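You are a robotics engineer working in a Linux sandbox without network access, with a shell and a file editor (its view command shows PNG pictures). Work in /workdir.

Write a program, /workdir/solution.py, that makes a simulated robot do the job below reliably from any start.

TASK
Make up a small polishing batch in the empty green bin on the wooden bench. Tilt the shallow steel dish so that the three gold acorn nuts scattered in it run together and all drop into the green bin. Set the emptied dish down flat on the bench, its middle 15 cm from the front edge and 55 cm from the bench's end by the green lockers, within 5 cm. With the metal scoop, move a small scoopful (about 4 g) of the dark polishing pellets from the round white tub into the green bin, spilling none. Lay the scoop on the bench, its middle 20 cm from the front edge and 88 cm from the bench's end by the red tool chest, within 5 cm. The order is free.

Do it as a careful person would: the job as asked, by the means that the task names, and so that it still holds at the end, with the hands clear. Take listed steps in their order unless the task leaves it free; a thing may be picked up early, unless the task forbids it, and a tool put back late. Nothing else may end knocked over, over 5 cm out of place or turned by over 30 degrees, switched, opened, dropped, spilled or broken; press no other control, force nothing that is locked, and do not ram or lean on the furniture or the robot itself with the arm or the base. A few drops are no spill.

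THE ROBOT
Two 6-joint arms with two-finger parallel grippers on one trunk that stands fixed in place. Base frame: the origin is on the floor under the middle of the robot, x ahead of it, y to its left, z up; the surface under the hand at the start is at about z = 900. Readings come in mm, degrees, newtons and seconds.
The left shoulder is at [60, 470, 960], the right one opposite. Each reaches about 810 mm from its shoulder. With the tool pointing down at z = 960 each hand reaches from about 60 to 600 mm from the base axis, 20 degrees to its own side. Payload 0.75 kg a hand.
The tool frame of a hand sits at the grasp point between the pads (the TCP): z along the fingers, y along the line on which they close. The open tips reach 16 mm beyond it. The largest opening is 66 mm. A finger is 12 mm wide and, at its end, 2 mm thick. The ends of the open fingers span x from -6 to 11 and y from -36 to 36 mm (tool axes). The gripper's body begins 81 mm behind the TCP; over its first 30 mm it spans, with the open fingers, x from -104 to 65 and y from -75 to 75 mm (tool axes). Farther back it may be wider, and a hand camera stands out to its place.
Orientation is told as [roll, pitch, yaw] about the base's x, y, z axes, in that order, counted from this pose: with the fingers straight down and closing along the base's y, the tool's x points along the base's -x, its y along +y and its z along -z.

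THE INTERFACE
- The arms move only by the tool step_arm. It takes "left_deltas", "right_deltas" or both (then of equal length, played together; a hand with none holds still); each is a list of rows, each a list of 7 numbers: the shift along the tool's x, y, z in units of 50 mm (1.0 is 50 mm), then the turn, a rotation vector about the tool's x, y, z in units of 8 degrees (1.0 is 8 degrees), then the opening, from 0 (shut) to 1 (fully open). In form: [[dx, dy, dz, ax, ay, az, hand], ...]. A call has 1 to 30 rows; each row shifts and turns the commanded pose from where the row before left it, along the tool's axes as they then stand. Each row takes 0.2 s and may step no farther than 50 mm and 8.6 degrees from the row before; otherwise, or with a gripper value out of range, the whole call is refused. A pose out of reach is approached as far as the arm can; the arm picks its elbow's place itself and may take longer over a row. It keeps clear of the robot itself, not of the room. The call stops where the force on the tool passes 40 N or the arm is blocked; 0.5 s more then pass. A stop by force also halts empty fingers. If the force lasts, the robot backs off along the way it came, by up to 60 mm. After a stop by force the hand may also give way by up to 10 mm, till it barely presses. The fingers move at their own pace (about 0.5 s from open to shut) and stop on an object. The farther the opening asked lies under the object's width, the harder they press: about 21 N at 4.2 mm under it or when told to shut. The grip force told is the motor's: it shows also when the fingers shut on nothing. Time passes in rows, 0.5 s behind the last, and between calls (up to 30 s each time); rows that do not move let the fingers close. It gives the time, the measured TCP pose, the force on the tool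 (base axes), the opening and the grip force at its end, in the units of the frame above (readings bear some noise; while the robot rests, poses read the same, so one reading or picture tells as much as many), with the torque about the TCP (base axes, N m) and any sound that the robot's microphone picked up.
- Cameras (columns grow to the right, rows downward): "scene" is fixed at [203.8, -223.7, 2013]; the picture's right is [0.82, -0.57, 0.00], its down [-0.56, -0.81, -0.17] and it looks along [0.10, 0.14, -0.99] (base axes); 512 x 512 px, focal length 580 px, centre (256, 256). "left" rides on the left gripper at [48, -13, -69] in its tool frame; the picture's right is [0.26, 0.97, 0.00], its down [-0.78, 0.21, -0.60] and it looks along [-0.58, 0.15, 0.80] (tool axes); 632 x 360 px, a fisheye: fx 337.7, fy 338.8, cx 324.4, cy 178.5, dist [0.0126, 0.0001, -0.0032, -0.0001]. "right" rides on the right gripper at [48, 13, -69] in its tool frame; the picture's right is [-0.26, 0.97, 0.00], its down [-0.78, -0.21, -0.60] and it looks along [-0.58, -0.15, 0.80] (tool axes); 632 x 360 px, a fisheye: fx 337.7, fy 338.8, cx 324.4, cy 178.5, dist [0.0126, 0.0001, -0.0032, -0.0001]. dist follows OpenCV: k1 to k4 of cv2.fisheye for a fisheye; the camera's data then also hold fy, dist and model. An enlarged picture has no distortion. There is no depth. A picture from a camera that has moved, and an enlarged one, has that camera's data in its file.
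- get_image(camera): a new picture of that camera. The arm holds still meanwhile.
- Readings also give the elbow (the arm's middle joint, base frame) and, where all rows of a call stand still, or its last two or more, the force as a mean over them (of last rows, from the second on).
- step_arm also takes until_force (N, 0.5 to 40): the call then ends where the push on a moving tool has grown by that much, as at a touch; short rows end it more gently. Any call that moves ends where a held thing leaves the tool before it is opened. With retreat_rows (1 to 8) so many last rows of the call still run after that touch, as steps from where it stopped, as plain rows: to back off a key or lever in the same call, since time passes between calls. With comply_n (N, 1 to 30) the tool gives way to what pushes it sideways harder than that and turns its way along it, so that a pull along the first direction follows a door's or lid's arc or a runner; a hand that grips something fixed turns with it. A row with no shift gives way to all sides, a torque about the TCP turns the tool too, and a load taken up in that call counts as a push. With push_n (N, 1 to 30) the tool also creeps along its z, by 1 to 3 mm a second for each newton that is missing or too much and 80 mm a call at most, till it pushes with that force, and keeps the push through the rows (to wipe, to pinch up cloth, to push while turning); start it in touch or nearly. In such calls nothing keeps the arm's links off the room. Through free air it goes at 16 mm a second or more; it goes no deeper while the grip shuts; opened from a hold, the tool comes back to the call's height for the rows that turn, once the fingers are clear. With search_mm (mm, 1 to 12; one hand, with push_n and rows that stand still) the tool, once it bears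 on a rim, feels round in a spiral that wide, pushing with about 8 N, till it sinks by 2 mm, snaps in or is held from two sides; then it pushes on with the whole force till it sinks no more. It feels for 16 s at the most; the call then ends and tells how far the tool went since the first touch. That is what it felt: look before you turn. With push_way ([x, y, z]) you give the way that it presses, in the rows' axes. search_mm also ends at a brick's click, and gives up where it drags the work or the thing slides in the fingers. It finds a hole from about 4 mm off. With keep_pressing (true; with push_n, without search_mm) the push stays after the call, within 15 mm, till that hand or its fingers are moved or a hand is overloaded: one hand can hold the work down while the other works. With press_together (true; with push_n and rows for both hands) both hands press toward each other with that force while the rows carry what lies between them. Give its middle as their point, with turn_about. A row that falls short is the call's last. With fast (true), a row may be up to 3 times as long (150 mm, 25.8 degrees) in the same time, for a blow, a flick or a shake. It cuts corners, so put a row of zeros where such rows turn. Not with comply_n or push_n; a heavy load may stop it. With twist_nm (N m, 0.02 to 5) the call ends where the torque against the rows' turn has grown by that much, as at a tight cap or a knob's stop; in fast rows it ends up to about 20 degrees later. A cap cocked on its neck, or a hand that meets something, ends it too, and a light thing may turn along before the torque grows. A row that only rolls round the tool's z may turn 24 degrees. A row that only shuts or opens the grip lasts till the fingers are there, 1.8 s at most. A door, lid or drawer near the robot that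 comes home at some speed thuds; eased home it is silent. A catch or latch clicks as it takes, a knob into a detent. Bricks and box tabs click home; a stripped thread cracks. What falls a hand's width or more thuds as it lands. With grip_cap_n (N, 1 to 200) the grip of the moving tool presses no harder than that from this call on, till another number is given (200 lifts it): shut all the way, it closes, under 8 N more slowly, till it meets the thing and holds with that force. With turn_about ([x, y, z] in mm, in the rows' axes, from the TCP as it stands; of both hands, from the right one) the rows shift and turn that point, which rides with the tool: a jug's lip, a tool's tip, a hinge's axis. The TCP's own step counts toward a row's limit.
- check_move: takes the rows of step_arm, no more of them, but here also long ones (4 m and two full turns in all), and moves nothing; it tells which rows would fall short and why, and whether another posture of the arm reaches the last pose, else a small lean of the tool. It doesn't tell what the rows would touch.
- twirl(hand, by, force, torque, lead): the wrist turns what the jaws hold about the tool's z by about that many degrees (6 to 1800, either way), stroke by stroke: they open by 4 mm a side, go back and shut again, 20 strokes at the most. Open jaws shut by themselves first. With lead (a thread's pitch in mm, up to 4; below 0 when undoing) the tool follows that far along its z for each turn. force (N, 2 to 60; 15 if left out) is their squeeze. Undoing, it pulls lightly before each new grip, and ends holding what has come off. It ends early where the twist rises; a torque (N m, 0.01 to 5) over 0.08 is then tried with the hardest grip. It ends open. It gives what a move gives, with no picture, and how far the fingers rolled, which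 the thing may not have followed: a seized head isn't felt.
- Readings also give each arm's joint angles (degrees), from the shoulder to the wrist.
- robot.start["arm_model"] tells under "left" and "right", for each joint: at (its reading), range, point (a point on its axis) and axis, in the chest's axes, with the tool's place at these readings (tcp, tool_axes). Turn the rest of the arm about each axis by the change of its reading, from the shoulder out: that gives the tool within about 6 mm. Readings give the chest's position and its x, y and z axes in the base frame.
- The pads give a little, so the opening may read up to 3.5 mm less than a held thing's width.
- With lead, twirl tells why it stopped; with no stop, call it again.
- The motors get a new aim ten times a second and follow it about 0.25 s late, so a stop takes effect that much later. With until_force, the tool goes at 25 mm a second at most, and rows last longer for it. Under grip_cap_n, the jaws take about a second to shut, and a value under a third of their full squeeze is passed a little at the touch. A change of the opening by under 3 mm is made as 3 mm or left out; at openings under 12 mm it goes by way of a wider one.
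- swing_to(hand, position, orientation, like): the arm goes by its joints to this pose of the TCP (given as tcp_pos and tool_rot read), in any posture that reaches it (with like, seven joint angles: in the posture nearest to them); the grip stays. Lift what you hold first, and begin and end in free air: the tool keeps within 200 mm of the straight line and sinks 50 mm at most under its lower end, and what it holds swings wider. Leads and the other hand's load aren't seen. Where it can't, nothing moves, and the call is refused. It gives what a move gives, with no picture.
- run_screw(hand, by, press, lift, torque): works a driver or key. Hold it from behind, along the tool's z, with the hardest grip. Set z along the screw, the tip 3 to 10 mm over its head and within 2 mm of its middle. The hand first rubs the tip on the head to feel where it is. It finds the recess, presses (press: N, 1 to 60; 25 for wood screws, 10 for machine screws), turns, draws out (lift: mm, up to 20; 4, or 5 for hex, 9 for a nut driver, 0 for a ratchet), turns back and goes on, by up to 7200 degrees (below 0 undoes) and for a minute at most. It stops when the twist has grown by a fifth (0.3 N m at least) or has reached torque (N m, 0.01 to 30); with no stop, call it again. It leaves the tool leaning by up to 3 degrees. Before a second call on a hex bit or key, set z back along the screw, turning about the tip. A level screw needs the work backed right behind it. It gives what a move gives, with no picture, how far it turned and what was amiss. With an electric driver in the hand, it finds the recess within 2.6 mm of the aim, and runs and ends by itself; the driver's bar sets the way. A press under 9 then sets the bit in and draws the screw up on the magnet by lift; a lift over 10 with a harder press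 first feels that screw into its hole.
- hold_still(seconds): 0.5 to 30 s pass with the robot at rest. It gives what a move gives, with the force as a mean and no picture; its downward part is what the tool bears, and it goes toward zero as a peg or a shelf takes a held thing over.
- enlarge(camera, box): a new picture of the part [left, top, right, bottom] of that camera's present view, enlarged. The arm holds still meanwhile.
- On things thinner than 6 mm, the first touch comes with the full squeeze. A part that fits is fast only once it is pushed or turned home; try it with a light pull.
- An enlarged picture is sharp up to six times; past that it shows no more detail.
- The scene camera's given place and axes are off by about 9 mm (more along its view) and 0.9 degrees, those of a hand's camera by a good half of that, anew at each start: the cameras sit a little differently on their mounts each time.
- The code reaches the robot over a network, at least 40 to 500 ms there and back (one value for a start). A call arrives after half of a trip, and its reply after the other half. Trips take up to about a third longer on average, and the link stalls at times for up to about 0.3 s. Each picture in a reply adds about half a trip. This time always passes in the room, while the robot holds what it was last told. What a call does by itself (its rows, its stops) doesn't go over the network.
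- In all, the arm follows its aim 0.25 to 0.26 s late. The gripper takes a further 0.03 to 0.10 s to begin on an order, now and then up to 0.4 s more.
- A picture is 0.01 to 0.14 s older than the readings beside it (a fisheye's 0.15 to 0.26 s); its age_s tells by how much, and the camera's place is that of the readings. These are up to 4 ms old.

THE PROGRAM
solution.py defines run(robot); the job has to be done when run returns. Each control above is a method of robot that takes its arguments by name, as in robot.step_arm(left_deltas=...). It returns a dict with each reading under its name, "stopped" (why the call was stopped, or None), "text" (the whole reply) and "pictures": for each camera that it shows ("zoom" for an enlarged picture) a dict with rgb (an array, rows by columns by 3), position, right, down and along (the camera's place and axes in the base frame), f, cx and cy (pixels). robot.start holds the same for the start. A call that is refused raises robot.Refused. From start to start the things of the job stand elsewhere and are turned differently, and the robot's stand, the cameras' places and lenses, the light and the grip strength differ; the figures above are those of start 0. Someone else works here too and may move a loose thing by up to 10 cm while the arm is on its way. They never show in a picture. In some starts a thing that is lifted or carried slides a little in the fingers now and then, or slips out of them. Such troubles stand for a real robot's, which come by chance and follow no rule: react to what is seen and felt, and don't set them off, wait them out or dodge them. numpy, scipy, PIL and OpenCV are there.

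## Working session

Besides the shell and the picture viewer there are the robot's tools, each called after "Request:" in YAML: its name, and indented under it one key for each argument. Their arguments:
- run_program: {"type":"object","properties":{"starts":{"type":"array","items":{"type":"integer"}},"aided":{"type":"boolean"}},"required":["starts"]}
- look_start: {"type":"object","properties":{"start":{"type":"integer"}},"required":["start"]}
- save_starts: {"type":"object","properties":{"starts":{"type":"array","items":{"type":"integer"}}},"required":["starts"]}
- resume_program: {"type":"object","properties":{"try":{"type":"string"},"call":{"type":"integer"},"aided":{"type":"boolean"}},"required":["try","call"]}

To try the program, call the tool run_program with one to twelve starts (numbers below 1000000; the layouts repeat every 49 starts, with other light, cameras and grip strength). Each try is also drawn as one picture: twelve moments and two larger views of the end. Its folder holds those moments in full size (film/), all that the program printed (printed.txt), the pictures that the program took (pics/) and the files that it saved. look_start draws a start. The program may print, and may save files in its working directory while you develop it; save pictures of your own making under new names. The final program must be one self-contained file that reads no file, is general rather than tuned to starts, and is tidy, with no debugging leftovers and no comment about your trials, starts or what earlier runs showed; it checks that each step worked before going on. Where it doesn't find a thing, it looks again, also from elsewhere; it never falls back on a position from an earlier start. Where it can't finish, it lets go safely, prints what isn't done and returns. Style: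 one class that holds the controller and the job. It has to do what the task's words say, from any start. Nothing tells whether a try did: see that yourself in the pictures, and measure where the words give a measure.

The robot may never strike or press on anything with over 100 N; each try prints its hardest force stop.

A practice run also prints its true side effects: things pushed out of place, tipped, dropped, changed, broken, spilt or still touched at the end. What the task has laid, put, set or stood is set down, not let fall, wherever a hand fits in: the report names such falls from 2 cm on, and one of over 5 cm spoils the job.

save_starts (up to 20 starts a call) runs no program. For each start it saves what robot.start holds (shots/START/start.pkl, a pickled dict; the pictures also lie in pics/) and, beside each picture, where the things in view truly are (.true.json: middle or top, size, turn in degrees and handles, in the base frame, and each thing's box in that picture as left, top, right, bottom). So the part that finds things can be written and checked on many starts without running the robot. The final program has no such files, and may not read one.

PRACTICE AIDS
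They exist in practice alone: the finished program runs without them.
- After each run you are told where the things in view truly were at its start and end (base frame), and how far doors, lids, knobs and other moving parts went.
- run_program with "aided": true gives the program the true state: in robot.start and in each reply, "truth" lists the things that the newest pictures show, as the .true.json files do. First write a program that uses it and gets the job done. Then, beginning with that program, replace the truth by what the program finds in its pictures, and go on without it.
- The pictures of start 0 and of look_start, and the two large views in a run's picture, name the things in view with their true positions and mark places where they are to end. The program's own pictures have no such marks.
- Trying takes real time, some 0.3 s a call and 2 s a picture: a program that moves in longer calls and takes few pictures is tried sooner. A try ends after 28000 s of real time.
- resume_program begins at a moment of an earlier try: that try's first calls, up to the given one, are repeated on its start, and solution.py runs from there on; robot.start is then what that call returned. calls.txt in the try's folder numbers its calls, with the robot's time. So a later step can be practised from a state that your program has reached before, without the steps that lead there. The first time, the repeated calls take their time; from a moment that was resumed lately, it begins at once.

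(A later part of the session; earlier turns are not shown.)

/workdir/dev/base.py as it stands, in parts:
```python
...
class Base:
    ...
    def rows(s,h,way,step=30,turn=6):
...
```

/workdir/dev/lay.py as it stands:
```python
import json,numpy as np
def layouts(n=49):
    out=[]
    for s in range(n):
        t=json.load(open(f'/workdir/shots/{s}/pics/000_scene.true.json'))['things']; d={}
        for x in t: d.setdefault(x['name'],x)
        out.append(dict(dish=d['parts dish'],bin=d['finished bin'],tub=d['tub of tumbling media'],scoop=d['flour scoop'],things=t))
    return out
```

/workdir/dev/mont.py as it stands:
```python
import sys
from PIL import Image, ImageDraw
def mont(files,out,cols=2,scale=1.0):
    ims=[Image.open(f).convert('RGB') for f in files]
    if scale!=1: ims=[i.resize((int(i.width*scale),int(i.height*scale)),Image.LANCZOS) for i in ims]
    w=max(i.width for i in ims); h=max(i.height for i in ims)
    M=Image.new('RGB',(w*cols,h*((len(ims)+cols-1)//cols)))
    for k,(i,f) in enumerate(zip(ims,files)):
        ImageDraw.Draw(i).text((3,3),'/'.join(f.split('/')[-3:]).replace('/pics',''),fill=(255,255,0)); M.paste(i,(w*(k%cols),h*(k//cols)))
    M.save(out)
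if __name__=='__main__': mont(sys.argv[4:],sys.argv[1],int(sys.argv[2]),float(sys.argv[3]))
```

```bash
cd /workdir/dev; cat > mot.py <<'E'
import numpy as np, cv2, pickle, time
from scipy.spatial.transform import Rotation as Rot
np.set_printoptions(precision=1, suppress=True, linewidth=200)
DOWN=np.diag([-1.,1.,-1.])
def turn(axis,deg):
    a=np.array(axis,float); return Rot.from_rotvec(a/np.linalg.norm(a)*np.radians(deg)).as_matrix()
def rx(d): c,s=np.cos(np.radians(d)),np.sin(np.radians(d)); return np.array([[1,0,0],[0,c,-s],[0,s,c]])
def ry(d): c,s=np.cos(np.radians(d)),np.sin(np.radians(d)); return np.array([[c,0,s],[0,1,0],[-s,0,c]])
def rz(d): c,s=np.cos(np.radians(d)),np.sin(np.radians(d)); return np.array([[c,-s,0],[s,c,0],[0,0,1]])
def rotvec(R): return np.degrees(Rot.from_matrix(R).as_rotvec())
def from_rpy(a): return rz(a[2])@ry(a[1])@rx(a[0])@DOWN
def to_rpy(R): return Rot.from_matrix(R@DOWN).as_euler('xyz',degrees=True)
SIDE={'left':-1,'right':1}
UPPER,FORE,HAND,CRANK=305.9,300.,200.,11.3
def shoulder(h): return np.array([60.,-470*SIDE[h],960])
def ik(h,p,R):
    w=np.array(p,float)-HAND*R[:,2]-shoulder(h)
    yaw=np.degrees(np.arctan2(w[1],w[0])); d=np.linalg.norm(w); slack=UPPER+FORE-d; d=min(d,UPPER+FORE-1e-3)
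    lean=np.arctan2(np.hypot(w[0],w[1]),w[2])
    up=np.degrees(lean-np.arccos((UPPER**2+d*d-FORE**2)/(2*UPPER*d))); fo=np.degrees(lean+np.arccos((FORE**2+d*d-UPPER**2)/(2*FORE*d)))
    M=(rz(yaw)@ry(fo)).T@R
    wr=np.degrees([np.arctan2(M[1,2],M[0,2]),np.arccos(np.clip(M[2,2],-1,1)),np.arctan2(M[2,1],-M[2,0])])
    return np.array([yaw,up-CRANK,fo-up+CRANK,*wr]),slack
def fk(h,q):
    Y=rz(q[0]); F=Y@ry(q[1]+q[2]); R=F@rz(q[3])@ry(q[4])@rz(q[5])
    return shoulder(h)+UPPER*(Y@ry(q[1]+CRANK))[:,2]+FORE*F[:,2]+HAND*R[:,2],R
LEAD_LO=np.array([-.25,-1.2,-.6,-.3,-.5,-.25]); LEAD_HI=np.array([.25,.35,.6,.3,.5,.25])
class Mot:
    def __init__(s,robot):
        s.r=robot; s.now=robot.start; s.lead={h:np.zeros(6) for h in SIDE}; s.log=[]; s.pics=[]
        s.jaw={h:min(1,s.now[h+'_width']/66) if s.now[h+'_grip_force']<3 else 0. for h in SIDE}
        s.tr={}; s.note(robot.start); s.scene=robot.start.get('pictures',{}).get('scene')
    def note(s,rep):
        t=rep.get('truth') or []
        if isinstance(t,dict): t=t['things']
        d={}
        for x in t: d.setdefault(x['name'],[]).append(x)
        s.tr.update(d); s.fresh=d
    def T(s,name): return s.tr[name][0]
    def pose(s,h): return np.array(s.now[h+'_tcp_pos'],float),from_rpy(s.now[h+'_tool_rot'])
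    def move(s,h,way,step=30,swing=6,tag='',**kw):
        p,R=s.pose(h); q=ik(h,p,R)[0]; lead=s.lead[h]; cp,cR=fk(h,q+lead); rows=[]; path=[]
        for p1,R1 in way:
            rv=rotvec(R.T@R1); n=int(max(1,np.ceil(np.linalg.norm(p1-p)/step),np.ceil(np.linalg.norm(rv)/swing)))
            path+=[(p+(p1-p)*k/n,R@Rot.from_rotvec(np.radians(rv)*k/n).as_matrix()) for k in range(1,n+1)]; p,R=np.array(p1,float),R1
        for p,R in path:
            q1,sl=ik(h,p,R); dq=(q1-q+180)%360-180; q=q1
            if sl<0: print('REACH',tag,round(sl))
            lead=np.clip(lead+4*dq,LEAD_LO,LEAD_HI); np_,nR=fk(h,q+lead)
            rows.append([*map(float,cR.T@(np_-cp)/50),*map(float,rotvec(cR.T@nR)/8),s.jaw[h]]); cp,cR=np_,nR
        before=s.now; l0=s.lead[h]
        for i in range(0,len(rows),30):
            s.now=s.r.step_arm(**{h+'_deltas':rows[i:i+30]},**kw)
            if s.now['stopped']: break
        s.note(s.now); s.lead[h]=lead*(not s.now['stopped'])
        s.log.append(dict(tag=tag,h=h,goal=(p,R),q=q,lead0=l0,lead=lead,pose=s.pose(h),rep={k:v for k,v in s.now.items() if k!='pictures'}))
        a,A=s.pose(h); s.err=(a-p,rotvec(A@R.T))
        if s.now['stopped']: print('STOP',tag,s.now['stopped'],s.err)
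        return s.now['stopped']
    def settle(s,h,p,R,tol=1.5,tries=3,tag=''):
        for i in range(tries):
            a,A=s.pose(h)
            if np.linalg.norm(a-p)<tol and np.linalg.norm(rotvec(A@R.T))<tol*.6: break
            s.move(h,[(p,R)],tag=tag+' settle')
    def grip(s,h,o,**kw):
        s.jaw[h]=o; s.now=s.r.step_arm(**{h+'_deltas':[[0,0,0,0,0,0,o]]*2},**kw); s.note(s.now)
        s.log.append(dict(tag='grip',h=h,pose=s.pose(h),rep={k:v for k,v in s.now.items() if k!='pictures'})); return s.now[h+'_width']
    def keep(s,tag,cam,p,rep):
        s.note(rep); s.pics.append(dict(tag=tag,cam=cam,pic=p,truth=s.fresh,now={k:v for k,v in s.now.items() if k not in('pictures','truth','text')})); return p
    def pic(s,cam,tag=''):
        rep=s.r.get_image(camera=cam); return s.keep(tag,cam,rep['pictures'][cam],rep)
    def zoom(s,cam,box,tag=''):
        rep=s.r.enlarge(camera=cam,box=[int(v) for v in box]); return s.keep(tag,'zoom_'+cam,rep['pictures']['zoom'],rep)
    def zoom_at(s,P,half,tag=''):
        if s.scene is None: s.scene=s.pic('scene')
        c=s.scene; d=np.array(P,float)-c['position']; z=d@c['along']; u=c['cx']+c['f']*(d@c['right'])/z; v=c['cy']+c['f']*(d@c['down'])/z; k=half*c['f']/z
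        u=np.clip(u,k,511-k); v=np.clip(v,k,511-k)
        return s.zoom('scene',[u-k,v-k,u+k,v+k],tag)
    def save(s): pickle.dump(dict(log=s.log,pics=s.pics),open('log.pkl','wb'))
E
cat > s2.py <<'E'
from mot import *
from lay import *
L=layouts()
q,_=ik('left',[400,100,1000],from_rpy([10,-30,20])); print(fk('left',q)[0],to_rpy(fk('left',q)[1]))
lo=np.array([-175,-104,2,-175,15,-175]); hi=np.array([175,70,178,175,122,175])
body=np.array([[x,y,z] for x in(-104,-50,0,65) for y in(-28,28) for z in(-81,-125)]+[[x,y,z] for x in(-30,35) for y in(-75,75) for z in(-81,-111)]+[[x,y,z] for x in(-45,45) for y in(-40,40) for z in(-160,-200,-240)]+[[70,y,-55] for y in(-35,10)],float)
def ground(P,l):
    o=np.array(l['dish']['centre'][:2])-[370,200]; g=np.full(len(P),900.)
    g[np.hypot(*(P[:,:2]-l['tub']['centre'][:2]).T)<110]=980
    d=(P[:,:2]-l['bin']['centre'][:2])@rz(l['bin']['yaw'])[:2,:2]; g[(abs(d)<[75,100]).all(1)]=960
    g[(abs(P[:,:2]-o-[588,-100])<105).all(1)]=1030
    return g
res=[]
for beta in(40,48):
  Rt=ry(-beta)@DOWN; Gp=np.array([0,74,26.])
  for gam in(-45,-30,30,45):
    o=rz(gam)@[0,-1,0]; lip=np.array([60*np.sign(gam),-75,25.]); ax=np.cross([0,0,1],o)
    for d0 in range(-200,-60,20):
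      for d1 in range(-200,-60,10):
        worst=1e9; low=1e9; jm=1e9
        for l in [L[i] for i in(1,11,12,14,20,28,27,45,6)]:
          for th in (0,30,60,90,110,125):
            d=d0+(d1-d0)*min(1,th/110); D=rz(d+90-gam)@turn(ax,th)
            b=np.array([*l['bin']['centre'][:2],np.interp(th,[0,60,90],[995,985,970])])-20*rz(d)[:,0]
            p=b+D@(Gp-lip); R=D@Rt
            q,sl=ik('left',p,R); worst=min(worst,sl); jm=min(jm,(q-lo).min(),(hi-q).min()); P=p+body@R.T; low=min(low,(P[:,2]-ground(P,l)).min())
          if worst<-25 or jm<-5: break
        else: res.append((round(min(worst,low,jm*2)),round(worst),round(low),round(jm),beta,gam,d0,d1))
res.sort(reverse=True)
for r in res[:25]: print(r)
E
time python3 s2.py
```

```text
[ 400.  100. 1000.] [ 10. -30.  20.]
(0, 61, 0, 9, 40, -30, -120, -160)
(0, 60, 0, 2, 40, -30, -120, -170)
(0, 59, 0, 8, 40, -30, -120, -150)
(0, 58, 0, 2, 40, -30, -100, -170)
(0, 55, 0, 9, 40, -30, -140, -160)
(0, 55, 0, 8, 40, -30, -140, -150)
(0, 55, 0, 6, 40, -30, -140, -140)
(0, 53, 0, 9, 40, -30, -100, -160)
(0, 52, 0, 2, 40, -30, -140, -170)
(0, 50, 0, 6, 40, -30, -120, -140)
(0, 46, 0, 2, 40, -30, -80, -170)
(0, 43, 0, 8, 40, -30, -100, -150)
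(0, 39, 0, 4, 40, -30, -140, -130)
(0, 37, 0, 4, 40, -30, -120, -130)
(0, 36, 0, 9, 40, -30, -80, -160)
(0, 33, 0, 6, 40, -30, -100, -140)
(0, 25, 0, 8, 40, -30, -80, -150)
(0, 21, 0, 4, 40, -30, -100, -130)
(0, 13, 0, 6, 40, -30, -80, -140)
(0, 2, 0, 8, 40, -30, -160, -150)
(0, 2, 0, 8, 40, -30, -160, -160)
(0, 2, 0, 6, 40, -30, -160, -140)
(0, 2, 0, 4, 40, -30, -160, -130)
(0, 2, 0, 2, 40, -30, -160, -170)
(0, 1, 0, 4, 40, -30, -80, -130)
real	0m1.767s
user	0m1.746s
sys	0m0.081s
```

```bash
cd /workdir/dev; cat > s3.py <<'E'
exec(open('s2.py').read().split('res=[]')[0])
for beta,gam,d0,d1 in[(40,-30,-130,-150),(40,-40,-130,-140),(30,-30,-130,-150),(30,-40,-130,-150),(20,-40,-130,-150)]:
    Rt=ry(-beta)@DOWN; Gp=np.array([0,74,26.]);o=rz(gam)@[0,-1,0]; lip=np.array([60*np.sign(gam),-75,25.]); ax=np.cross([0,0,1],o)
    print(beta,gam,d0,d1)
    for th in (0,30,60,90,110,125):
        worst=1e9; low=1e9; jm=1e9; Q=[]
        for l in L:
            d=d0+(d1-d0)*min(1,th/110); D=rz(d+90-gam)@turn(ax,th)
            b=np.array([*l['bin']['centre'][:2],np.interp(th,[0,60,90],[995,985,970])])-20*rz(d)[:,0]
            p=b+D@(Gp-lip); R=D@Rt
            q,sl=ik('left',p,R); worst=min(worst,sl); Q.append(q); P=p+body@R.T; c=P[:,2]-ground(P,l)
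            if c.min()<low: low=c.min(); w=body[c.argmin()],P[c.argmin()]-b
        print(' ',th,round(worst),round(low),w[0],np.min(Q,0).round(),np.max(Q,0).round())
E
python3 s3.py
```

```text
[ 400.  100. 1000.] [ 10. -30.  20.]
40 -30 -130 -150
  0 76 93 [ 70. -35. -55.] [-54.  -8.  69.  20.  35. -65.] [-30.  29. 121.  38.  48. -31.]
  30 60 92 [ 35. -75. -81.] [-64.  -6.  63.  55.  44. -64.] [-40.  31. 114.  65.  66. -41.]
  60 65 93 [ 35. -75. -81.] [-74.  -1.  65.  87.  55. -63.] [-50.  32. 113.  96.  78. -46.]
  90 90 55 [  35.  -75. -111.] [-81.   9.  75. 112.  70. -68.] [-58.  36. 118. 125.  93. -51.]
  110 106 31 [  35.  -75. -111.] [-84.  17.  80. 126.  81. -67.] [-60.  39. 121. 143. 104. -48.]
  125 108 0 [ -45.  -40. -240.] [-85.  24.  81. 136.  89. -61.] [-60.  44. 122. 153. 114. -42.]
40 -40 -130 -140
  0 89 93 [ 70. -35. -55.] [-59. -10.  74.  31.  40. -78.] [-32.  26. 123.  42.  56. -50.]
  30 76 87 [ 35. -75. -81.] [-69.  -7.  69.  63.  54. -78.] [-43.  28. 117.  69.  77. -60.]
  60 75 84 [ 35. -75. -81.] [-77.   2.  69.  88.  70. -75.] [-54.  32. 115.  97.  92. -60.]
  90 85 42 [  35.  -75. -111.] [-84.  14.  73. 107.  85. -74.] [-60.  39. 116. 122. 108. -57.]
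  110 92 17 [  45.  -40. -240.] [-85.  23.  75. 122.  94. -69.] [-62.  44. 118. 138. 117. -50.]
  125 93 -19 [  45.  -40. -240.] [-85.  29.  76. 133.  99. -62.] [-61.  49. 118. 150. 124. -42.]
30 -30 -130 -150
  0 45 109 [ 70. -35. -55.] [-52.  -5.  56.  11.  47. -52.] [-28.  35. 114.  24.  63. -23.]
  30 28 106 [ 35. -75. -81.] [-63.  -3.  46.  44.  55. -53.] [-40.  37. 106.  53.  74. -30.]
  60 33 103 [ 35. -75. -81.] [-74.   3.  50.  76.  63. -56.] [-51.  39. 105.  83.  85. -34.]
  90 60 61 [  35.  -75. -111.] [-82.  13.  63. 103.  75. -61.] [-60.  41. 110. 114.  97. -43.]
  110 78 31 [  35.  -75. -111.] [-86.  20.  70. 117.  85. -63.] [-63.  44. 114. 132. 108. -44.]
  125 79 0 [  45.  -40. -240.] [-86.  28.  71. 128.  93. -60.] [-63.  49. 114. 144. 118. -39.]
30 -40 -130 -150
  0 61 109 [ 70. -35. -55.] [-55.  -8.  63.  18.  50. -66.] [-31.  30. 117.  28.  64. -38.]
  30 46 101 [ 35. -75. -81.] [-66.  -5.  56.  51.  58. -67.] [-42.  33. 110.  57.  79. -46.]
  60 54 95 [ 35. -75. -81.] [-76.   2.  60.  81.  68. -69.] [-53.  34. 110.  87.  90. -50.]
  90 81 50 [  35.  -75. -111.] [-84.  12.  71. 103.  81. -74.] [-60.  38. 115. 116. 104. -57.]
  110 97 20 [  35.  -75. -111.] [-86.  20.  77. 118.  92. -76.] [-62.  42. 119. 134. 115. -57.]
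  125 98 -21 [  45.  -40. -240.] [-86.  28.  77. 128. 101. -72.] [-62.  48. 119. 146. 125. -51.]
20 -40 -130 -150
  0 33 122 [-30. -75. -81.] [-52.  -5.  49.  10.  60. -56.] [-29.  37. 110.  17.  78. -31.]
  30 16 115 [ 35. -75. -81.] [-64.  -2.  37.  42.  68. -59.] [-41.  41. 102.  46.  86. -36.]
  60 23 106 [ 35. -75. -81.] [-75.   4.  43.  73.  74. -63.] [-53.  42. 101.  76.  97. -39.]
  90 51 60 [  35.  -75. -111.] [-84.  15.  58.  95.  85. -68.] [-62.  43. 107. 106. 107. -50.]
  110 69 25 [  35.  -75. -111.] [-87.  23.  66. 109.  95. -73.] [-64.  46. 111. 124. 117. -53.]
  125 70 -17 [  45.  -40. -240.] [-87.  31.  67. 120. 103. -71.] [-65.  52. 111. 137. 127. -49.]
```

```bash
cd /workdir/dev; cat > e8.py <<'E'
def run(robot):
    s=Mot(robot); h='left'
    dish=np.array(s.T('parts dish')['centre'],float); dish[2]=900; b=np.array(s.T('finished bin')['centre'],float)
    Rt=ry(-40)@DOWN; Gp=np.array([0,74,26.]); gam=-30; o=rz(gam)@[0,-1,0]; lip=np.array([-60,-75,25.]); ax=np.cross([0,0,1],o)
    def rep(tag):
        d=s.T('parts dish'); p,R=s.pose(h); D=R@Rt.T; c=p+D@([0,0,12]-Gp)
        print(tag,'err',s.err[0],'dish-exp',d['centre']-c,'tilt',d.get('tilt'),round(np.degrees(np.arccos(D[2,2]))),'nuts',[(D.T@(np.array(n['centre'])-d['centre'])).round().astype(int).tolist() for n in s.tr['tarnished acorn nut']],'w',s.now[h+'_width'])
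    s.jaw[h]=.5
    s.move(h,[(dish+Gp+[-20,0,70],Rt)],tag='hover'); print('hover',s.err)
    s.pic('left','hover'); s.zoom_at(dish+[0,-40,0],220,'hover')
    dish=np.array(s.T('parts dish')['centre'],float); dish[2]=900
    s.move(h,[(dish+Gp+[0,0,25],Rt),(dish+Gp,Rt)],step=15,tag='down'); print('down',s.err); s.settle(h,dish+Gp,Rt); print('settled',s.err)
    s.grip(h,0); rep('grip'); s.pic('left','grip')
    s.move(h,[(dish+Gp+[0,0,30],Rt)],step=10,tag='lift'); rep('lift'); s.pic('left','lift')
    s.move(h,[(dish+Gp+[0,0,80],Rt)],step=20,tag='lift')
    def at(th):
        d=-130-20*min(1,th/110); D=rz(d+90-gam)@turn(ax,th)
        return np.array([*b[:2],np.interp(th,[0,60,90],[1005,990,975])])-20*rz(d)[:,0]+D@(Gp-lip),D@Rt
    s.move(h,[at(0)],step=20,swing=4,tag='over'); rep('over')
    last=0
    for th in(30,60,80,90,100,110,120,130):
        s.move(h,[at(t) for t in np.linspace(last,th,4)[1:]],swing=3,tag='tilt'); last=th; rep('tilt %d'%th)
        if th in(60,100): s.zoom_at(b,150,'tilt'); s.pic('left','tilt')
        if all(n['centre'][2]<950 for n in s.tr['tarnished acorn nut']): break
    s.pic('left','out')
    s.move(h,[at(t) for t in np.linspace(last,0,7)[1:]],tag='back'); rep('back')
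    print('nuts',[n['centre']-b for n in s.tr['tarnished acorn nut']])
    g=dish+[10,100,0]
    s.move(h,[(g+Gp+[0,0,80],Rt),(g+Gp+[0,0,25],Rt)],tag='carry'); rep('carry')
    s.move(h,[(g+Gp+[0,0,-2],Rt)],step=8,tag='set'); rep('set')
    s.grip(h,.45); rep('open'); s.move(h,[(g+Gp+[0,0,50],Rt),(g+Gp+[-60,50,150],Rt)]); s.save()
E
cat mot.py e8.py > ../solution.py
```

```text
(no output)
```

Request:
run_program:
  starts: [0,14,28,46]
  aided: true

```text
start 0: the program ran to its end; ended at 44 s after 27 calls; force stops 0; side effects: none; picture: runs/013_start0/film.png
truly, at the start (base frame, mm): parts dish middle [370.0, 200.0, 912.0], turned 0.0 degrees; finished bin middle [370.0, 30.0, 930.0], turned 90.0 degrees; tarnished acorn nut middle [340.0, 220.0, 919.0], turned 0.0 degrees; tarnished acorn nut middle [370.0, 175.0, 919.0], turned 0.0 degrees; tarnished acorn nut middle [400.0, 220.0, 919.0], turned 0.0 degrees; main bench top top [630.0, -200.0, 900.0], turned -90.0 degrees; flour scoop middle [361.0, -332.0, 921.0], turned 177.0 degrees; tub of tumbling media middle [330.0, -127.0, 940.0], turned 92.0 degrees; idle screw middle [549.0, -350.0, 970.0], turned to 0.0 degrees (shut 0.0, open 180.0); carburettor top middle [600.0, -350.0, 1025.0], turned -90.0 degrees; new spark plug middle [590.0, 460.0, 944.0], turned 0.0 degrees; used spark plug middle [590.0, 420.0, 944.0], turned 0.0 degrees; horn fuse middle [600.0, -514.0, 937.0], turned -90.0 degrees; choke knob middle [628.0, -388.0, 998.0], slid to -0.0 (shut 0.0, open 15.0); sooty spark plug middle [590.0, 380.0, 944.0], turned 0.0 degrees; lamp fuse middle [600.0, -560.0, 937.0], turned -90.0 degrees
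truly, at the end (base frame, mm): parts dish middle [383.0, 301.0, 912.0], turned 1.0 degrees; finished bin middle [368.0, 35.0, 930.0], turned 89.0 degrees; tarnished acorn nut middle [312.0, 58.0, 917.0], turned 54.0 degrees; tarnished acorn nut middle [345.0, 57.0, 919.0], turned 67.0 degrees; tarnished acorn nut middle [377.0, 19.0, 917.0], turned 32.0 degrees; main bench top top [630.0, -200.0, 900.0], turned -90.0 degrees; flour scoop middle [361.0, -332.0, 921.0], turned 177.0 degrees; tub of tumbling media middle [330.0, -127.0, 940.0], turned 92.0 degrees; spark plug rack middle [590.0, 400.0, 912.0], turned -90.0 degrees; idle screw middle [549.0, -350.0, 970.0], turned to 0.0 degrees (shut 0.0, open 180.0); relay drawer middle [390.0, 533.0, 767.0], slid to 0.0 (shut 0.0, open 304.0); carburettor top middle [600.0, -350.0, 1025.0], turned -90.0 degrees; horn fuse middle [600.0, -514.0, 937.0], turned -90.0 degrees; choke knob middle [628.0, -388.0, 998.0], slid to -0.0 (shut 0.0, open 15.0); flat lamp battery middle [590.0, 220.0, 911.0], turned -90.0 degrees; lamp fuse middle [600.0, -560.0, 937.0], turned -90.0 degrees
truly, parts that move: idle screw turns from 0 (shut) to 180 (open) degrees: 0 at the start, 0 to 0 on the way, 0 at the end; choke knob slides from 0 (shut) to 15 (open) mm: -0 at the start, -0 to -0 on the way, -0 at the end; fuse drawer slides from 0 (shut) to 304 (open) mm: 0 at the start, 0 to 0 on the way, 0 at the end; relay drawer slides from 0 (shut) to 304 (open) mm: 0 at the start, 0 to 0 on the way, 0 at the end; supply switch turns from 0 (shut) to 50 (open) degrees: -0 at the start, -0 to -0 on the way, -0 at the end
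hover (array([ 0.1,  1.5, -0.9]), array([0.2, 0.2, 0.1]))
down (array([ 1.7,  0.4, -0.1]), array([ 0.2, -0.3,  0. ]))
settled (array([-0.2, -0.6, -0.6]), array([ 0. , -0.1,  0. ]))
grip err [-0.2 -0.6 -0.6] dish-exp [2.4 4.4 0.8] tilt 0 0 nuts [[-30, 21, 7], [0, -24, 7], [29, 22, 7]] w 2.4
lift err [-0.3  3.6 -2.6] dish-exp [2.3 4.3 1. ] tilt 1 1 nuts [[-31, 19, 7], [1, -25, 6], [29, 21, 6]] w 2.4
over err [1.6 0.2 1.9] dish-exp [3.4 2.1 2. ] tilt 1 1 nuts [[-30, 21, 7], [0, -24, 8], [30, 21, 8]] w 2.4
tilt 30 err [-1.7 -1.5  0.5] dish-exp [ 0.5  2.5 -3.3] tilt 30 30 nuts [[-41, -6, 7], [-20, -57, 6], [11, -14, 7]] w 2.6
tilt 60 err [ 0.5  2.4 -3.9] dish-exp [ 1.2  4.4 -6.3] tilt 61 60 nuts [[-43, -24, 8], [-42, -56, 7], [-8, -56, 7]] w 2.4
tilt 80 err [ 0.2 -0.9  1.6] dish-exp [ 2.1  6.6 -7.1] tilt 79 80 nuts [[-43, -25, 8], [-42, -56, 8], [-10, -56, 7]] w 2.4
tilt 90 err [-0.7  0.  -0.8] dish-exp [ 2.1  7.7 -8.2] tilt 89 90 nuts [[-43, -24, 7], [-42, -55, 8], [-9, -56, 8]] w 2.4
tilt 100 err [ 1.8 -0.1 -0.1] dish-exp [ 3.6  7.6 -8.7] tilt 99 100 nuts [[-43, -23, 8], [-42, -55, 9], [-11, -56, 8]] w 2.4
tilt 110 err [-1.6  0.9  3.6] dish-exp [ 4.5  8.  -8.5] tilt 109 110 nuts [[-113, -65, 89], [-104, -92, 66], [-66, -118, 56]] w 2.4
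back err [ 1.  -2.3 -4. ] dish-exp [2.2 2.5 2. ] tilt 2 0 nuts [[-134, -76, -74], [-102, -71, -72], [-64, -103, -73]] w 2.4
nuts [array([-58.,  28., -13.]), array([-25.,  27., -11.]), array([  7., -11., -13.])]
carry err [0.4 1.2 0.9] dish-exp [ 3.5  3.  -3.9] tilt 2 1 nuts [[-72, -246, -21], [-39, -247, -19], [-7, -285, -22]] w 2.4
set err [ 1.2 -3.   7.3] dish-exp [ 2.3  4.1 -4.8] tilt 1 1 nuts [[-68, -244, 4], [-35, -244, 5], [-3, -282, 2]] w 2.6
open err [ 1.2 -3.   7.3] dish-exp [ 2.3  4.4 -5.7] tilt 0 1 nuts [[-67, -244, 6], [-34, -245, 7], [-2, -282, 4]] w 29.5

start 14: the program ran to its end; ended at 25 s after 19 calls; force stops 0; side effects: none; picture: runs/013_start14/film.png
truly, at the start (base frame, mm): parts dish middle [470.0, 150.0, 912.0], turned 0.0 degrees; finished bin middle [454.0, -27.0, 930.0], turned 84.0 degrees; tarnished acorn nut middle [440.0, 170.0, 919.0], turned 0.0 degrees; tarnished acorn nut middle [470.0, 125.0, 919.0], turned 0.0 degrees; tarnished acorn nut middle [500.0, 170.0, 919.0], turned 0.0 degrees; main bench top top [730.0, -250.0, 900.0], turned -90.0 degrees; flour scoop middle [544.0, -456.0, 921.0], turned -55.0 degrees; tub of tumbling media middle [428.0, -210.0, 940.0], turned -2.0 degrees; relay drawer middle [490.0, 483.0, 767.0], slid to 0.0 (shut 0.0, open 304.0); hex bolt middle [630.0, 650.0, 924.0], turned 17.0 degrees
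truly, at the end (base frame, mm): parts dish middle [475.0, 179.0, 912.0], turned 12.0 degrees; finished bin middle [454.0, -27.0, 930.0], turned 84.0 degrees; tarnished acorn nut middle [448.0, 151.0, 919.0], turned 22.0 degrees; tarnished acorn nut middle [474.0, 121.0, 919.0], turned 14.0 degrees; tarnished acorn nut middle [505.0, 170.0, 919.0], turned 19.0 degrees; main bench top top [730.0, -250.0, 900.0], turned -90.0 degrees; flour scoop middle [544.0, -456.0, 921.0], turned -55.0 degrees; tub of tumbling media middle [428.0, -210.0, 940.0], turned -2.0 degrees; used spark plug middle [690.0, 370.0, 944.0], turned 0.0 degrees; new spark plug middle [690.0, 410.0, 944.0], turned 0.0 degrees; sooty spark plug middle [690.0, 330.0, 944.0], turned 0.0 degrees; spark plug rack middle [690.0, 350.0, 912.0], turned -90.0 degrees; relay drawer middle [490.0, 483.0, 767.0], slid to 0.0 (shut 0.0, open 304.0); flat lamp battery middle [690.0, 170.0, 911.0], turned -90.0 degrees; brass spacer middle [710.0, 590.0, 907.0], turned 0.0 degrees; flat lamp battery middle [690.0, 80.0, 911.0], turned -90.0 degrees
truly, parts that move: relay drawer slides from 0 (shut) to 304 (open) mm: 0 at the start, 0 to 0 on the way, 0 at the end; fuse drawer slides from 0 (shut) to 304 (open) mm: 0 at the start, 0 to 0 on the way, 0 at the end; spark test button slides from 0 (shut) to 5 (open) mm: -0 at the start, -0 to -0 on the way, -0 at the end; supply switch turns from 0 (shut) to 50 (open) degrees: -0 at the start, -0 to -0 on the way, -0 at the end
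hover (array([-0.7, -0.6, -0.2]), array([ 0.1, -0. , -0.3]))
down (array([ 0.8,  2.4, -0.5]), array([0.3, 0.1, 0.3]))
settled (array([-0.2, -0.4, -0.9]), array([ 0. ,  0.3, -0.1]))
grip err [-0.2 -0.4 -0.9] dish-exp [ 2.3 10.3  2. ] tilt 0 1 nuts [[-31, 17, 7], [0, -27, 7], [29, 18, 7]] w 2.4
lift err [-1.1  0.  -7.6] dish-exp [2.8 9.8 1.8] tilt 1 1 nuts [[-32, 16, 6], [1, -28, 7], [28, 18, 7]] w 2.4
STOP over stopped in row 1 (left hand): the held thing left the tool; the commanded pose is now the measured one (array([-82.5, 101.3,   7.5]), array([-1. , -0.7, 10.3]))
over err [-82.5 101.3   7.5] dish-exp [  5.1  27.3 -88.7] tilt 0 1 nuts [[-27, -28, 7], [-1, -58, 6], [30, -9, 6]] w 0.0
tilt 30 err [-1.5 -0.3  1.8] dish-exp [ -65.5  140.  -123.1] tilt 0 30 nuts [[-14, -26, 26], [19, -48, 27], [32, 1, -1]] w 0.0
back err [  2.1   0.7 -12. ] dish-exp [-65.3 126.4 -67.8] tilt 0 1 nuts [[-22, -32, 7], [9, -57, 7], [31, -3, 7]] w 0.0
nuts [array([ -6., 178., -11.]), array([ 20., 148., -11.]), array([ 51., 197., -11.])]
carry err [-0.1 -0.7 11.8] dish-exp [ -5.7 -70.1 -38.1] tilt 0 1 nuts [[-27, -28, 7], [-2, -58, 6], [30, -9, 7]] w 0.0
set err [-0.2  0.1 -2. ] dish-exp [ -4.6 -71.1   4. ] tilt 0 0 nuts [[-27, -28, 7], [-1, -58, 7], [30, -9, 7]] w 0.0
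open err [-0.2  0.1 -2. ] dish-exp [ -3.1 -68.5   4.5] tilt 0 0 nuts [[-27, -28, 7], [0, -58, 7], [30, -9, 7]] w 29.6

start 28: the program ran to its end; ended at 42 s after 28 calls; force stops 0; side effects: none; picture: runs/013_start28/film.png
truly, at the start (base frame, mm): parts dish middle [370.0, 250.0, 912.0], turned 0.0 degrees; finished bin middle [299.0, 91.0, 930.0], turned -96.0 degrees; tarnished acorn nut middle [340.0, 270.0, 919.0], turned 0.0 degrees; tarnished acorn nut middle [370.0, 225.0, 919.0], turned 0.0 degrees; tarnished acorn nut middle [400.0, 270.0, 919.0], turned 0.0 degrees; main bench top top [630.0, -150.0, 900.0], turned -90.0 degrees; flour scoop middle [318.0, -357.0, 921.0], turned 54.0 degrees; tub of tumbling media middle [376.0, -79.0, 940.0], turned -177.0 degrees; idle screw middle [549.0, -300.0, 970.0], turned to 0.0 degrees (shut 0.0, open 180.0); used spark plug middle [590.0, 470.0, 944.0], turned 0.0 degrees; sooty spark plug middle [590.0, 430.0, 944.0], turned 0.0 degrees; new spark plug middle [590.0, 510.0, 944.0], turned 0.0 degrees; horn fuse middle [600.0, -464.0, 937.0], turned -90.0 degrees; carburettor top middle [600.0, -300.0, 1025.0], turned -90.0 degrees; lamp fuse middle [600.0, -510.0, 937.0], turned -90.0 degrees; fan fuse middle [600.0, -556.0, 937.0], turned -90.0 degrees
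truly, at the end (base frame, mm): parts dish middle [391.0, 357.0, 912.0], turned 4.0 degrees; finished bin middle [271.0, 69.0, 930.0], turned -99.0 degrees; tarnished acorn nut middle [210.0, 66.0, 919.0], turned -12.0 degrees; tarnished acorn nut middle [319.0, 40.0, 917.0], turned 88.0 degrees; tarnished acorn nut middle [240.0, 42.0, 919.0], turned 160.0 degrees; main bench top top [630.0, -150.0, 900.0], turned -90.0 degrees; flour scoop middle [318.0, -357.0, 921.0], turned 54.0 degrees; tub of tumbling media middle [376.0, -79.0, 940.0], turned -177.0 degrees; used spark plug middle [590.0, 470.0, 944.0], turned 0.0 degrees; new spark plug middle [590.0, 510.0, 944.0], turned 0.0 degrees; sooty spark plug middle [590.0, 430.0, 944.0], turned 0.0 degrees; spark plug rack middle [590.0, 450.0, 912.0], turned -90.0 degrees; relay drawer middle [390.0, 583.0, 767.0], slid to 0.0 (shut 0.0, open 304.0); idle screw middle [549.0, -300.0, 970.0], turned to 0.0 degrees (shut 0.0, open 180.0); horn fuse middle [600.0, -464.0, 937.0], turned -90.0 degrees; carburettor top middle [600.0, -300.0, 1025.0], turned -90.0 degrees
truly, parts that move: idle screw turns from 0 (shut) to 180 (open) degrees: 0 at the start, 0 to 0 on the way, 0 at the end; fuse drawer slides from 0 (shut) to 304 (open) mm: 0 at the start, 0 to 0 on the way, 0 at the end; relay drawer slides from 0 (shut) to 304 (open) mm: 0 at the start, 0 to 0 on the way, 0 at the end
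hover (array([ 0.1,  0.7, -0.7]), array([-0. ,  0.1,  0. ]))
down (array([ 1.2, -1.2,  4. ]), array([-0.2, -0.7,  0.2]))
settled (array([ 0.5, -0.3,  1.1]), array([-0.2, -0.2,  0.1]))
grip err [ 0.5 -0.3  1.1] dish-exp [ 6.5 17.1 -0. ] tilt 0 1 nuts [[-30, 20, 7], [0, -24, 7], [30, 20, 7]] w 2.7
lift err [-3.3  4.4 -7.9] dish-exp [ 7.4 14.5 -4.4] tilt 1 2 nuts [[-31, 20, 7], [1, -23, 7], [29, 22, 8]] w 2.3
over err [ 1.7 -0.   3. ] dish-exp [  9.2  12.3 -12.2] tilt 1 0 nuts [[-32, 19, 7], [0, -24, 7], [29, 21, 8]] w 2.3
tilt 30 err [1.2 1.3 0.6] dish-exp [ 10.9  21.3 -15.8] tilt 31 30 nuts [[-40, -19, 7], [-25, -59, 6], [6, -56, 5]] w 2.3
tilt 60 err [-1.   1.2 -2. ] dish-exp [ 16.8  28.2 -14.6] tilt 61 60 nuts [[-43, -27, 7], [-31, -57, 7], [0, -57, 5]] w 2.3
tilt 80 err [ 1.  -1.2  1.1] dish-exp [ 21.3  32.3 -10.4] tilt 80 80 nuts [[-43, -26, 8], [-33, -56, 7], [0, -57, 6]] w 2.3
tilt 90 err [-0.7  0.1 -0.2] dish-exp [22.9 32.6 -7.9] tilt 90 90 nuts [[-44, -25, 9], [-34, -55, 8], [-2, -56, 6]] w 2.3
tilt 100 err [1.2 1.1 0.9] dish-exp [24.1 32.6 -5.8] tilt 99 100 nuts [[-44, -25, 8], [-35, -55, 8], [-2, -57, 6]] w 2.3
tilt 110 err [-0.9 -0.3  2.7] dish-exp [26.  32.6 -2.5] tilt 109 110 nuts [[-62, -77, 177], [-15, -138, 93], [-39, -96, 157]] w 2.3
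back err [-0.3  0.3 -3.2] dish-exp [ 8.5 11.9 -9.8] tilt 1 0 nuts [[-159, -146, -60], [-47, -153, -62], [-125, -164, -60]] w 2.3
nuts [array([-89., -25., -11.]), array([ 20., -51., -13.]), array([-59., -49., -11.])]
carry err [-0.1  0.5  0.1] dish-exp [ 7.8  9.7 -7.1] tilt 3 1 nuts [[-179, -293, -17], [-70, -319, -19], [-149, -317, -17]] w 2.3
set err [ 3.4 -5.4 11.3] dish-exp [ 9.  13.6 -8.2] tilt 1 2 nuts [[-178, -294, 7], [-69, -319, 2], [-148, -318, 6]] w 2.3
open err [ 3.4 -5.4 11.3] dish-exp [13.1 13.3 -0.6] tilt 0 1 nuts [[-180, -293, 7], [-71, -318, 4], [-150, -317, 7]] w 29.4

start 46: the program ran to its end; ended at 27 s after 20 calls; force stops 1, the hardest at 40 N; side effects: none; picture: runs/013_start46/film.png
truly, at the start (base frame, mm): parts dish middle [420.0, 200.0, 912.0], turned 0.0 degrees; finished bin middle [407.0, 22.0, 930.0], turned 109.0 degrees; tarnished acorn nut middle [390.0, 220.0, 919.0], turned 0.0 degrees; tarnished acorn nut middle [420.0, 175.0, 919.0], turned 0.0 degrees; tarnished acorn nut middle [450.0, 220.0, 919.0], turned 0.0 degrees; main bench top top [680.0, -200.0, 900.0], turned -90.0 degrees; flour scoop middle [418.0, -383.0, 921.0], turned -138.0 degrees; tub of tumbling media middle [413.0, -158.0, 940.0], turned 93.0 degrees; new spark plug middle [640.0, 460.0, 944.0], turned 0.0 degrees; used spark plug middle [640.0, 420.0, 944.0], turned 0.0 degrees; sooty spark plug middle [640.0, 380.0, 944.0], turned 0.0 degrees; relay drawer middle [440.0, 533.0, 767.0], slid to 0.0 (shut 0.0, open 304.0); idle screw middle [599.0, -350.0, 970.0], turned to 0.0 degrees (shut 0.0, open 180.0); spark plug rack middle [640.0, 400.0, 912.0], turned -90.0 degrees; carburettor top middle [650.0, -350.0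, 1025.0], turned -90.0 degrees; hex bolt middle [580.0, 700.0, 924.0], turned 17.0 degrees
truly, at the end (base frame, mm): parts dish middle [420.0, 185.0, 912.0], turned 1.0 degrees; finished bin middle [407.0, 22.0, 930.0], turned 109.0 degrees; tarnished acorn nut middle [390.0, 204.0, 919.0], turned 2.0 degrees; tarnished acorn nut middle [421.0, 159.0, 919.0], turned 2.0 degrees; tarnished acorn nut middle [450.0, 204.0, 919.0], turned 0.0 degrees; main bench top top [680.0, -200.0, 900.0], turned -90.0 degrees; flour scoop middle [418.0, -383.0, 921.0], turned -138.0 degrees; tub of tumbling media middle [413.0, -158.0, 940.0], turned 93.0 degrees; used spark plug middle [640.0, 420.0, 944.0], turned 0.0 degrees; sooty spark plug middle [640.0, 380.0, 944.0], turned 0.0 degrees; new spark plug middle [640.0, 460.0, 944.0], turned 0.0 degrees; spark plug rack middle [640.0, 400.0, 912.0], turned -90.0 degrees; relay drawer middle [440.0, 533.0, 767.0], slid to 0.0 (shut 0.0, open 304.0); flat lamp battery middle [640.0, 220.0, 911.0], turned -90.0 degrees; idle screw middle [599.0, -350.0, 970.0], turned to 0.0 degrees (shut 0.0, open 180.0); carburettor top middle [650.0, -350.0, 1025.0], turned -90.0 degrees
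truly, parts that move: relay drawer slides from 0 (shut) to 304 (open) mm: 0 at the start, 0 to 0 on the way, 0 at the end; idle screw turns from 0 (shut) to 180 (open) degrees: 0 at the start, 0 to 0 on the way, 0 at the end; fuse drawer slides from 0 (shut) to 304 (open) mm: 0 at the start, 0 to 0 on the way, 0 at the end; spark test button slides from 0 (shut) to 5 (open) mm: -0 at the start, -0 to -0 on the way, -0 at the end; supply switch turns from 0 (shut) to 50 (open) degrees: -0 at the start, -0 to -0 on the way, -0 at the end; cell test button slides from 0 (shut) to 5 (open) mm: -0 at the start, -0 to -0 on the way, -0 at the end
hover (array([-1.8,  1.3, -1.5]), array([0.3, 0.2, 0.1]))
down (array([ 5. , -1. , 14.6]), array([-0.4, -2. , -0.7]))
STOP  settle stopped in row 1 (left hand): the force on the tool passed its limit at 40 N (the readings are from after the stop); the commanded pose is now the measured one (array([ 5.3, -1.4, 14.6]), array([-0.3, -2.1, -1. ]))
settled (array([ 4.9, -0.7, 14.5]), array([ 0.1, -2. , -1.2]))
grip err [ 4.9 -0.7 14.5] dish-exp [ -3.2 -16.7 -14.5] tilt 0 2 nuts [[-30, 20, 8], [0, -26, 7], [30, 19, 6]] w 0.0
lift err [ -4.3  -0.8 -13.4] dish-exp [  4.6 -14.3 -15.9] tilt 0 2 nuts [[-30, 19, 6], [1, -26, 7], [30, 19, 8]] w 0.0
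over err [-2.8 -2.1  1.7] dish-exp [-69.   86.4 -81.8] tilt 0 0 nuts [[-33, 13, 7], [6, -25, 7], [26, 24, 7]] w 0.0
tilt 30 err [1.  0.2 0.2] dish-exp [ -75.9   96.9 -122.1] tilt 0 30 nuts [[-32, 14, 10], [11, -20, 15], [23, 25, -11]] w 0.0
back err [ 0.7  0.1 -6.1] dish-exp [-72.   83.9 -73.1] tilt 0 1 nuts [[-33, 13, 7], [6, -25, 7], [26, 24, 7]] w 0.0
nuts [array([-17., 182., -11.]), array([ 14., 137., -11.]), array([ 43., 182., -11.])]
carry err [ 0.2 -0.9  2.7] dish-exp [ -10.7 -113.9  -28.8] tilt 0 1 nuts [[-30, 19, 8], [1, -26, 7], [30, 19, 7]] w 0.0
set err [-0.8  0.6  0.2] dish-exp [  -9.3 -115.5    1.5] tilt 0 0 nuts [[-30, 19, 7], [1, -26, 7], [30, 19, 7]] w 0.0
open err [-0.8  0.6  0.2] dish-exp [  -7.8 -115.     3.1] tilt 0 0 nuts [[-30, 19, 7], [1, -26, 7], [30, 19, 7]] w 29.9
```

View /workdir/runs/013_start28/film.png

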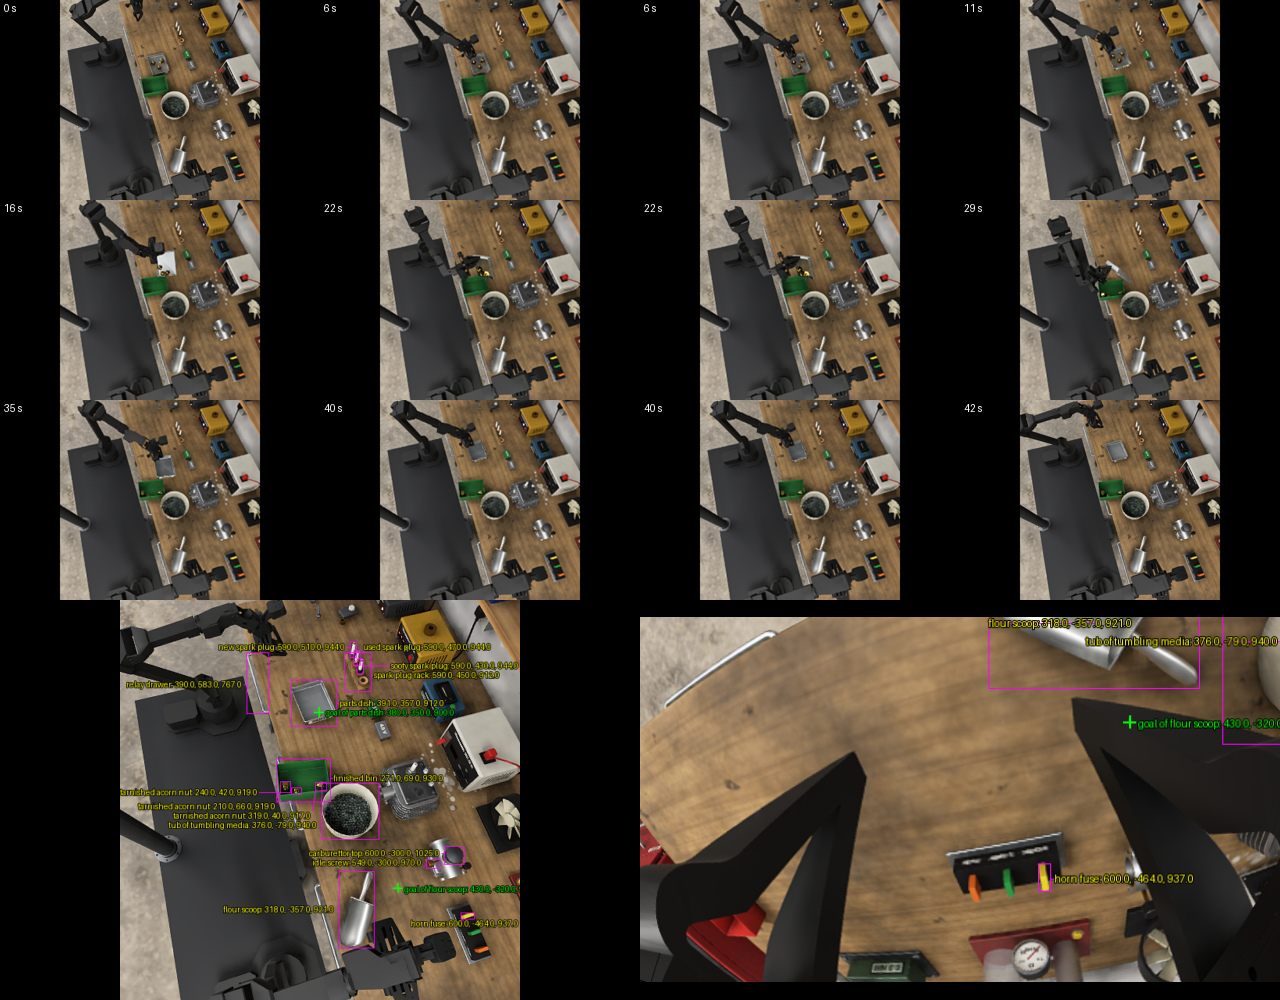

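```bash
cd /workdir; ls runs/013_start28/pics; python3 dev/mont.py dev/m.png 3 0.8 $(ls runs/013_start0/pics/*left.png | tail -6) $(ls runs/013_start46/pics/*left.png | tail -4 | head -1) $(ls runs/013_start28/pics/*left.png | sed -n '2p;5p')
```

```text
000_left.json
000_left.png
000_right.json
000_right.png
000_scene.json
000_scene.png
002_left.json
002_left.png
003_zoom.json
003_zoom.png
009_left.json
009_left.png
011_left.json
011_left.png
018_zoom.json
018_zoom.png
019_left.json
019_left.png
024_zoom.json
024_zoom.png
025_left.json
025_left.png
028_left.json
028_left.png
```

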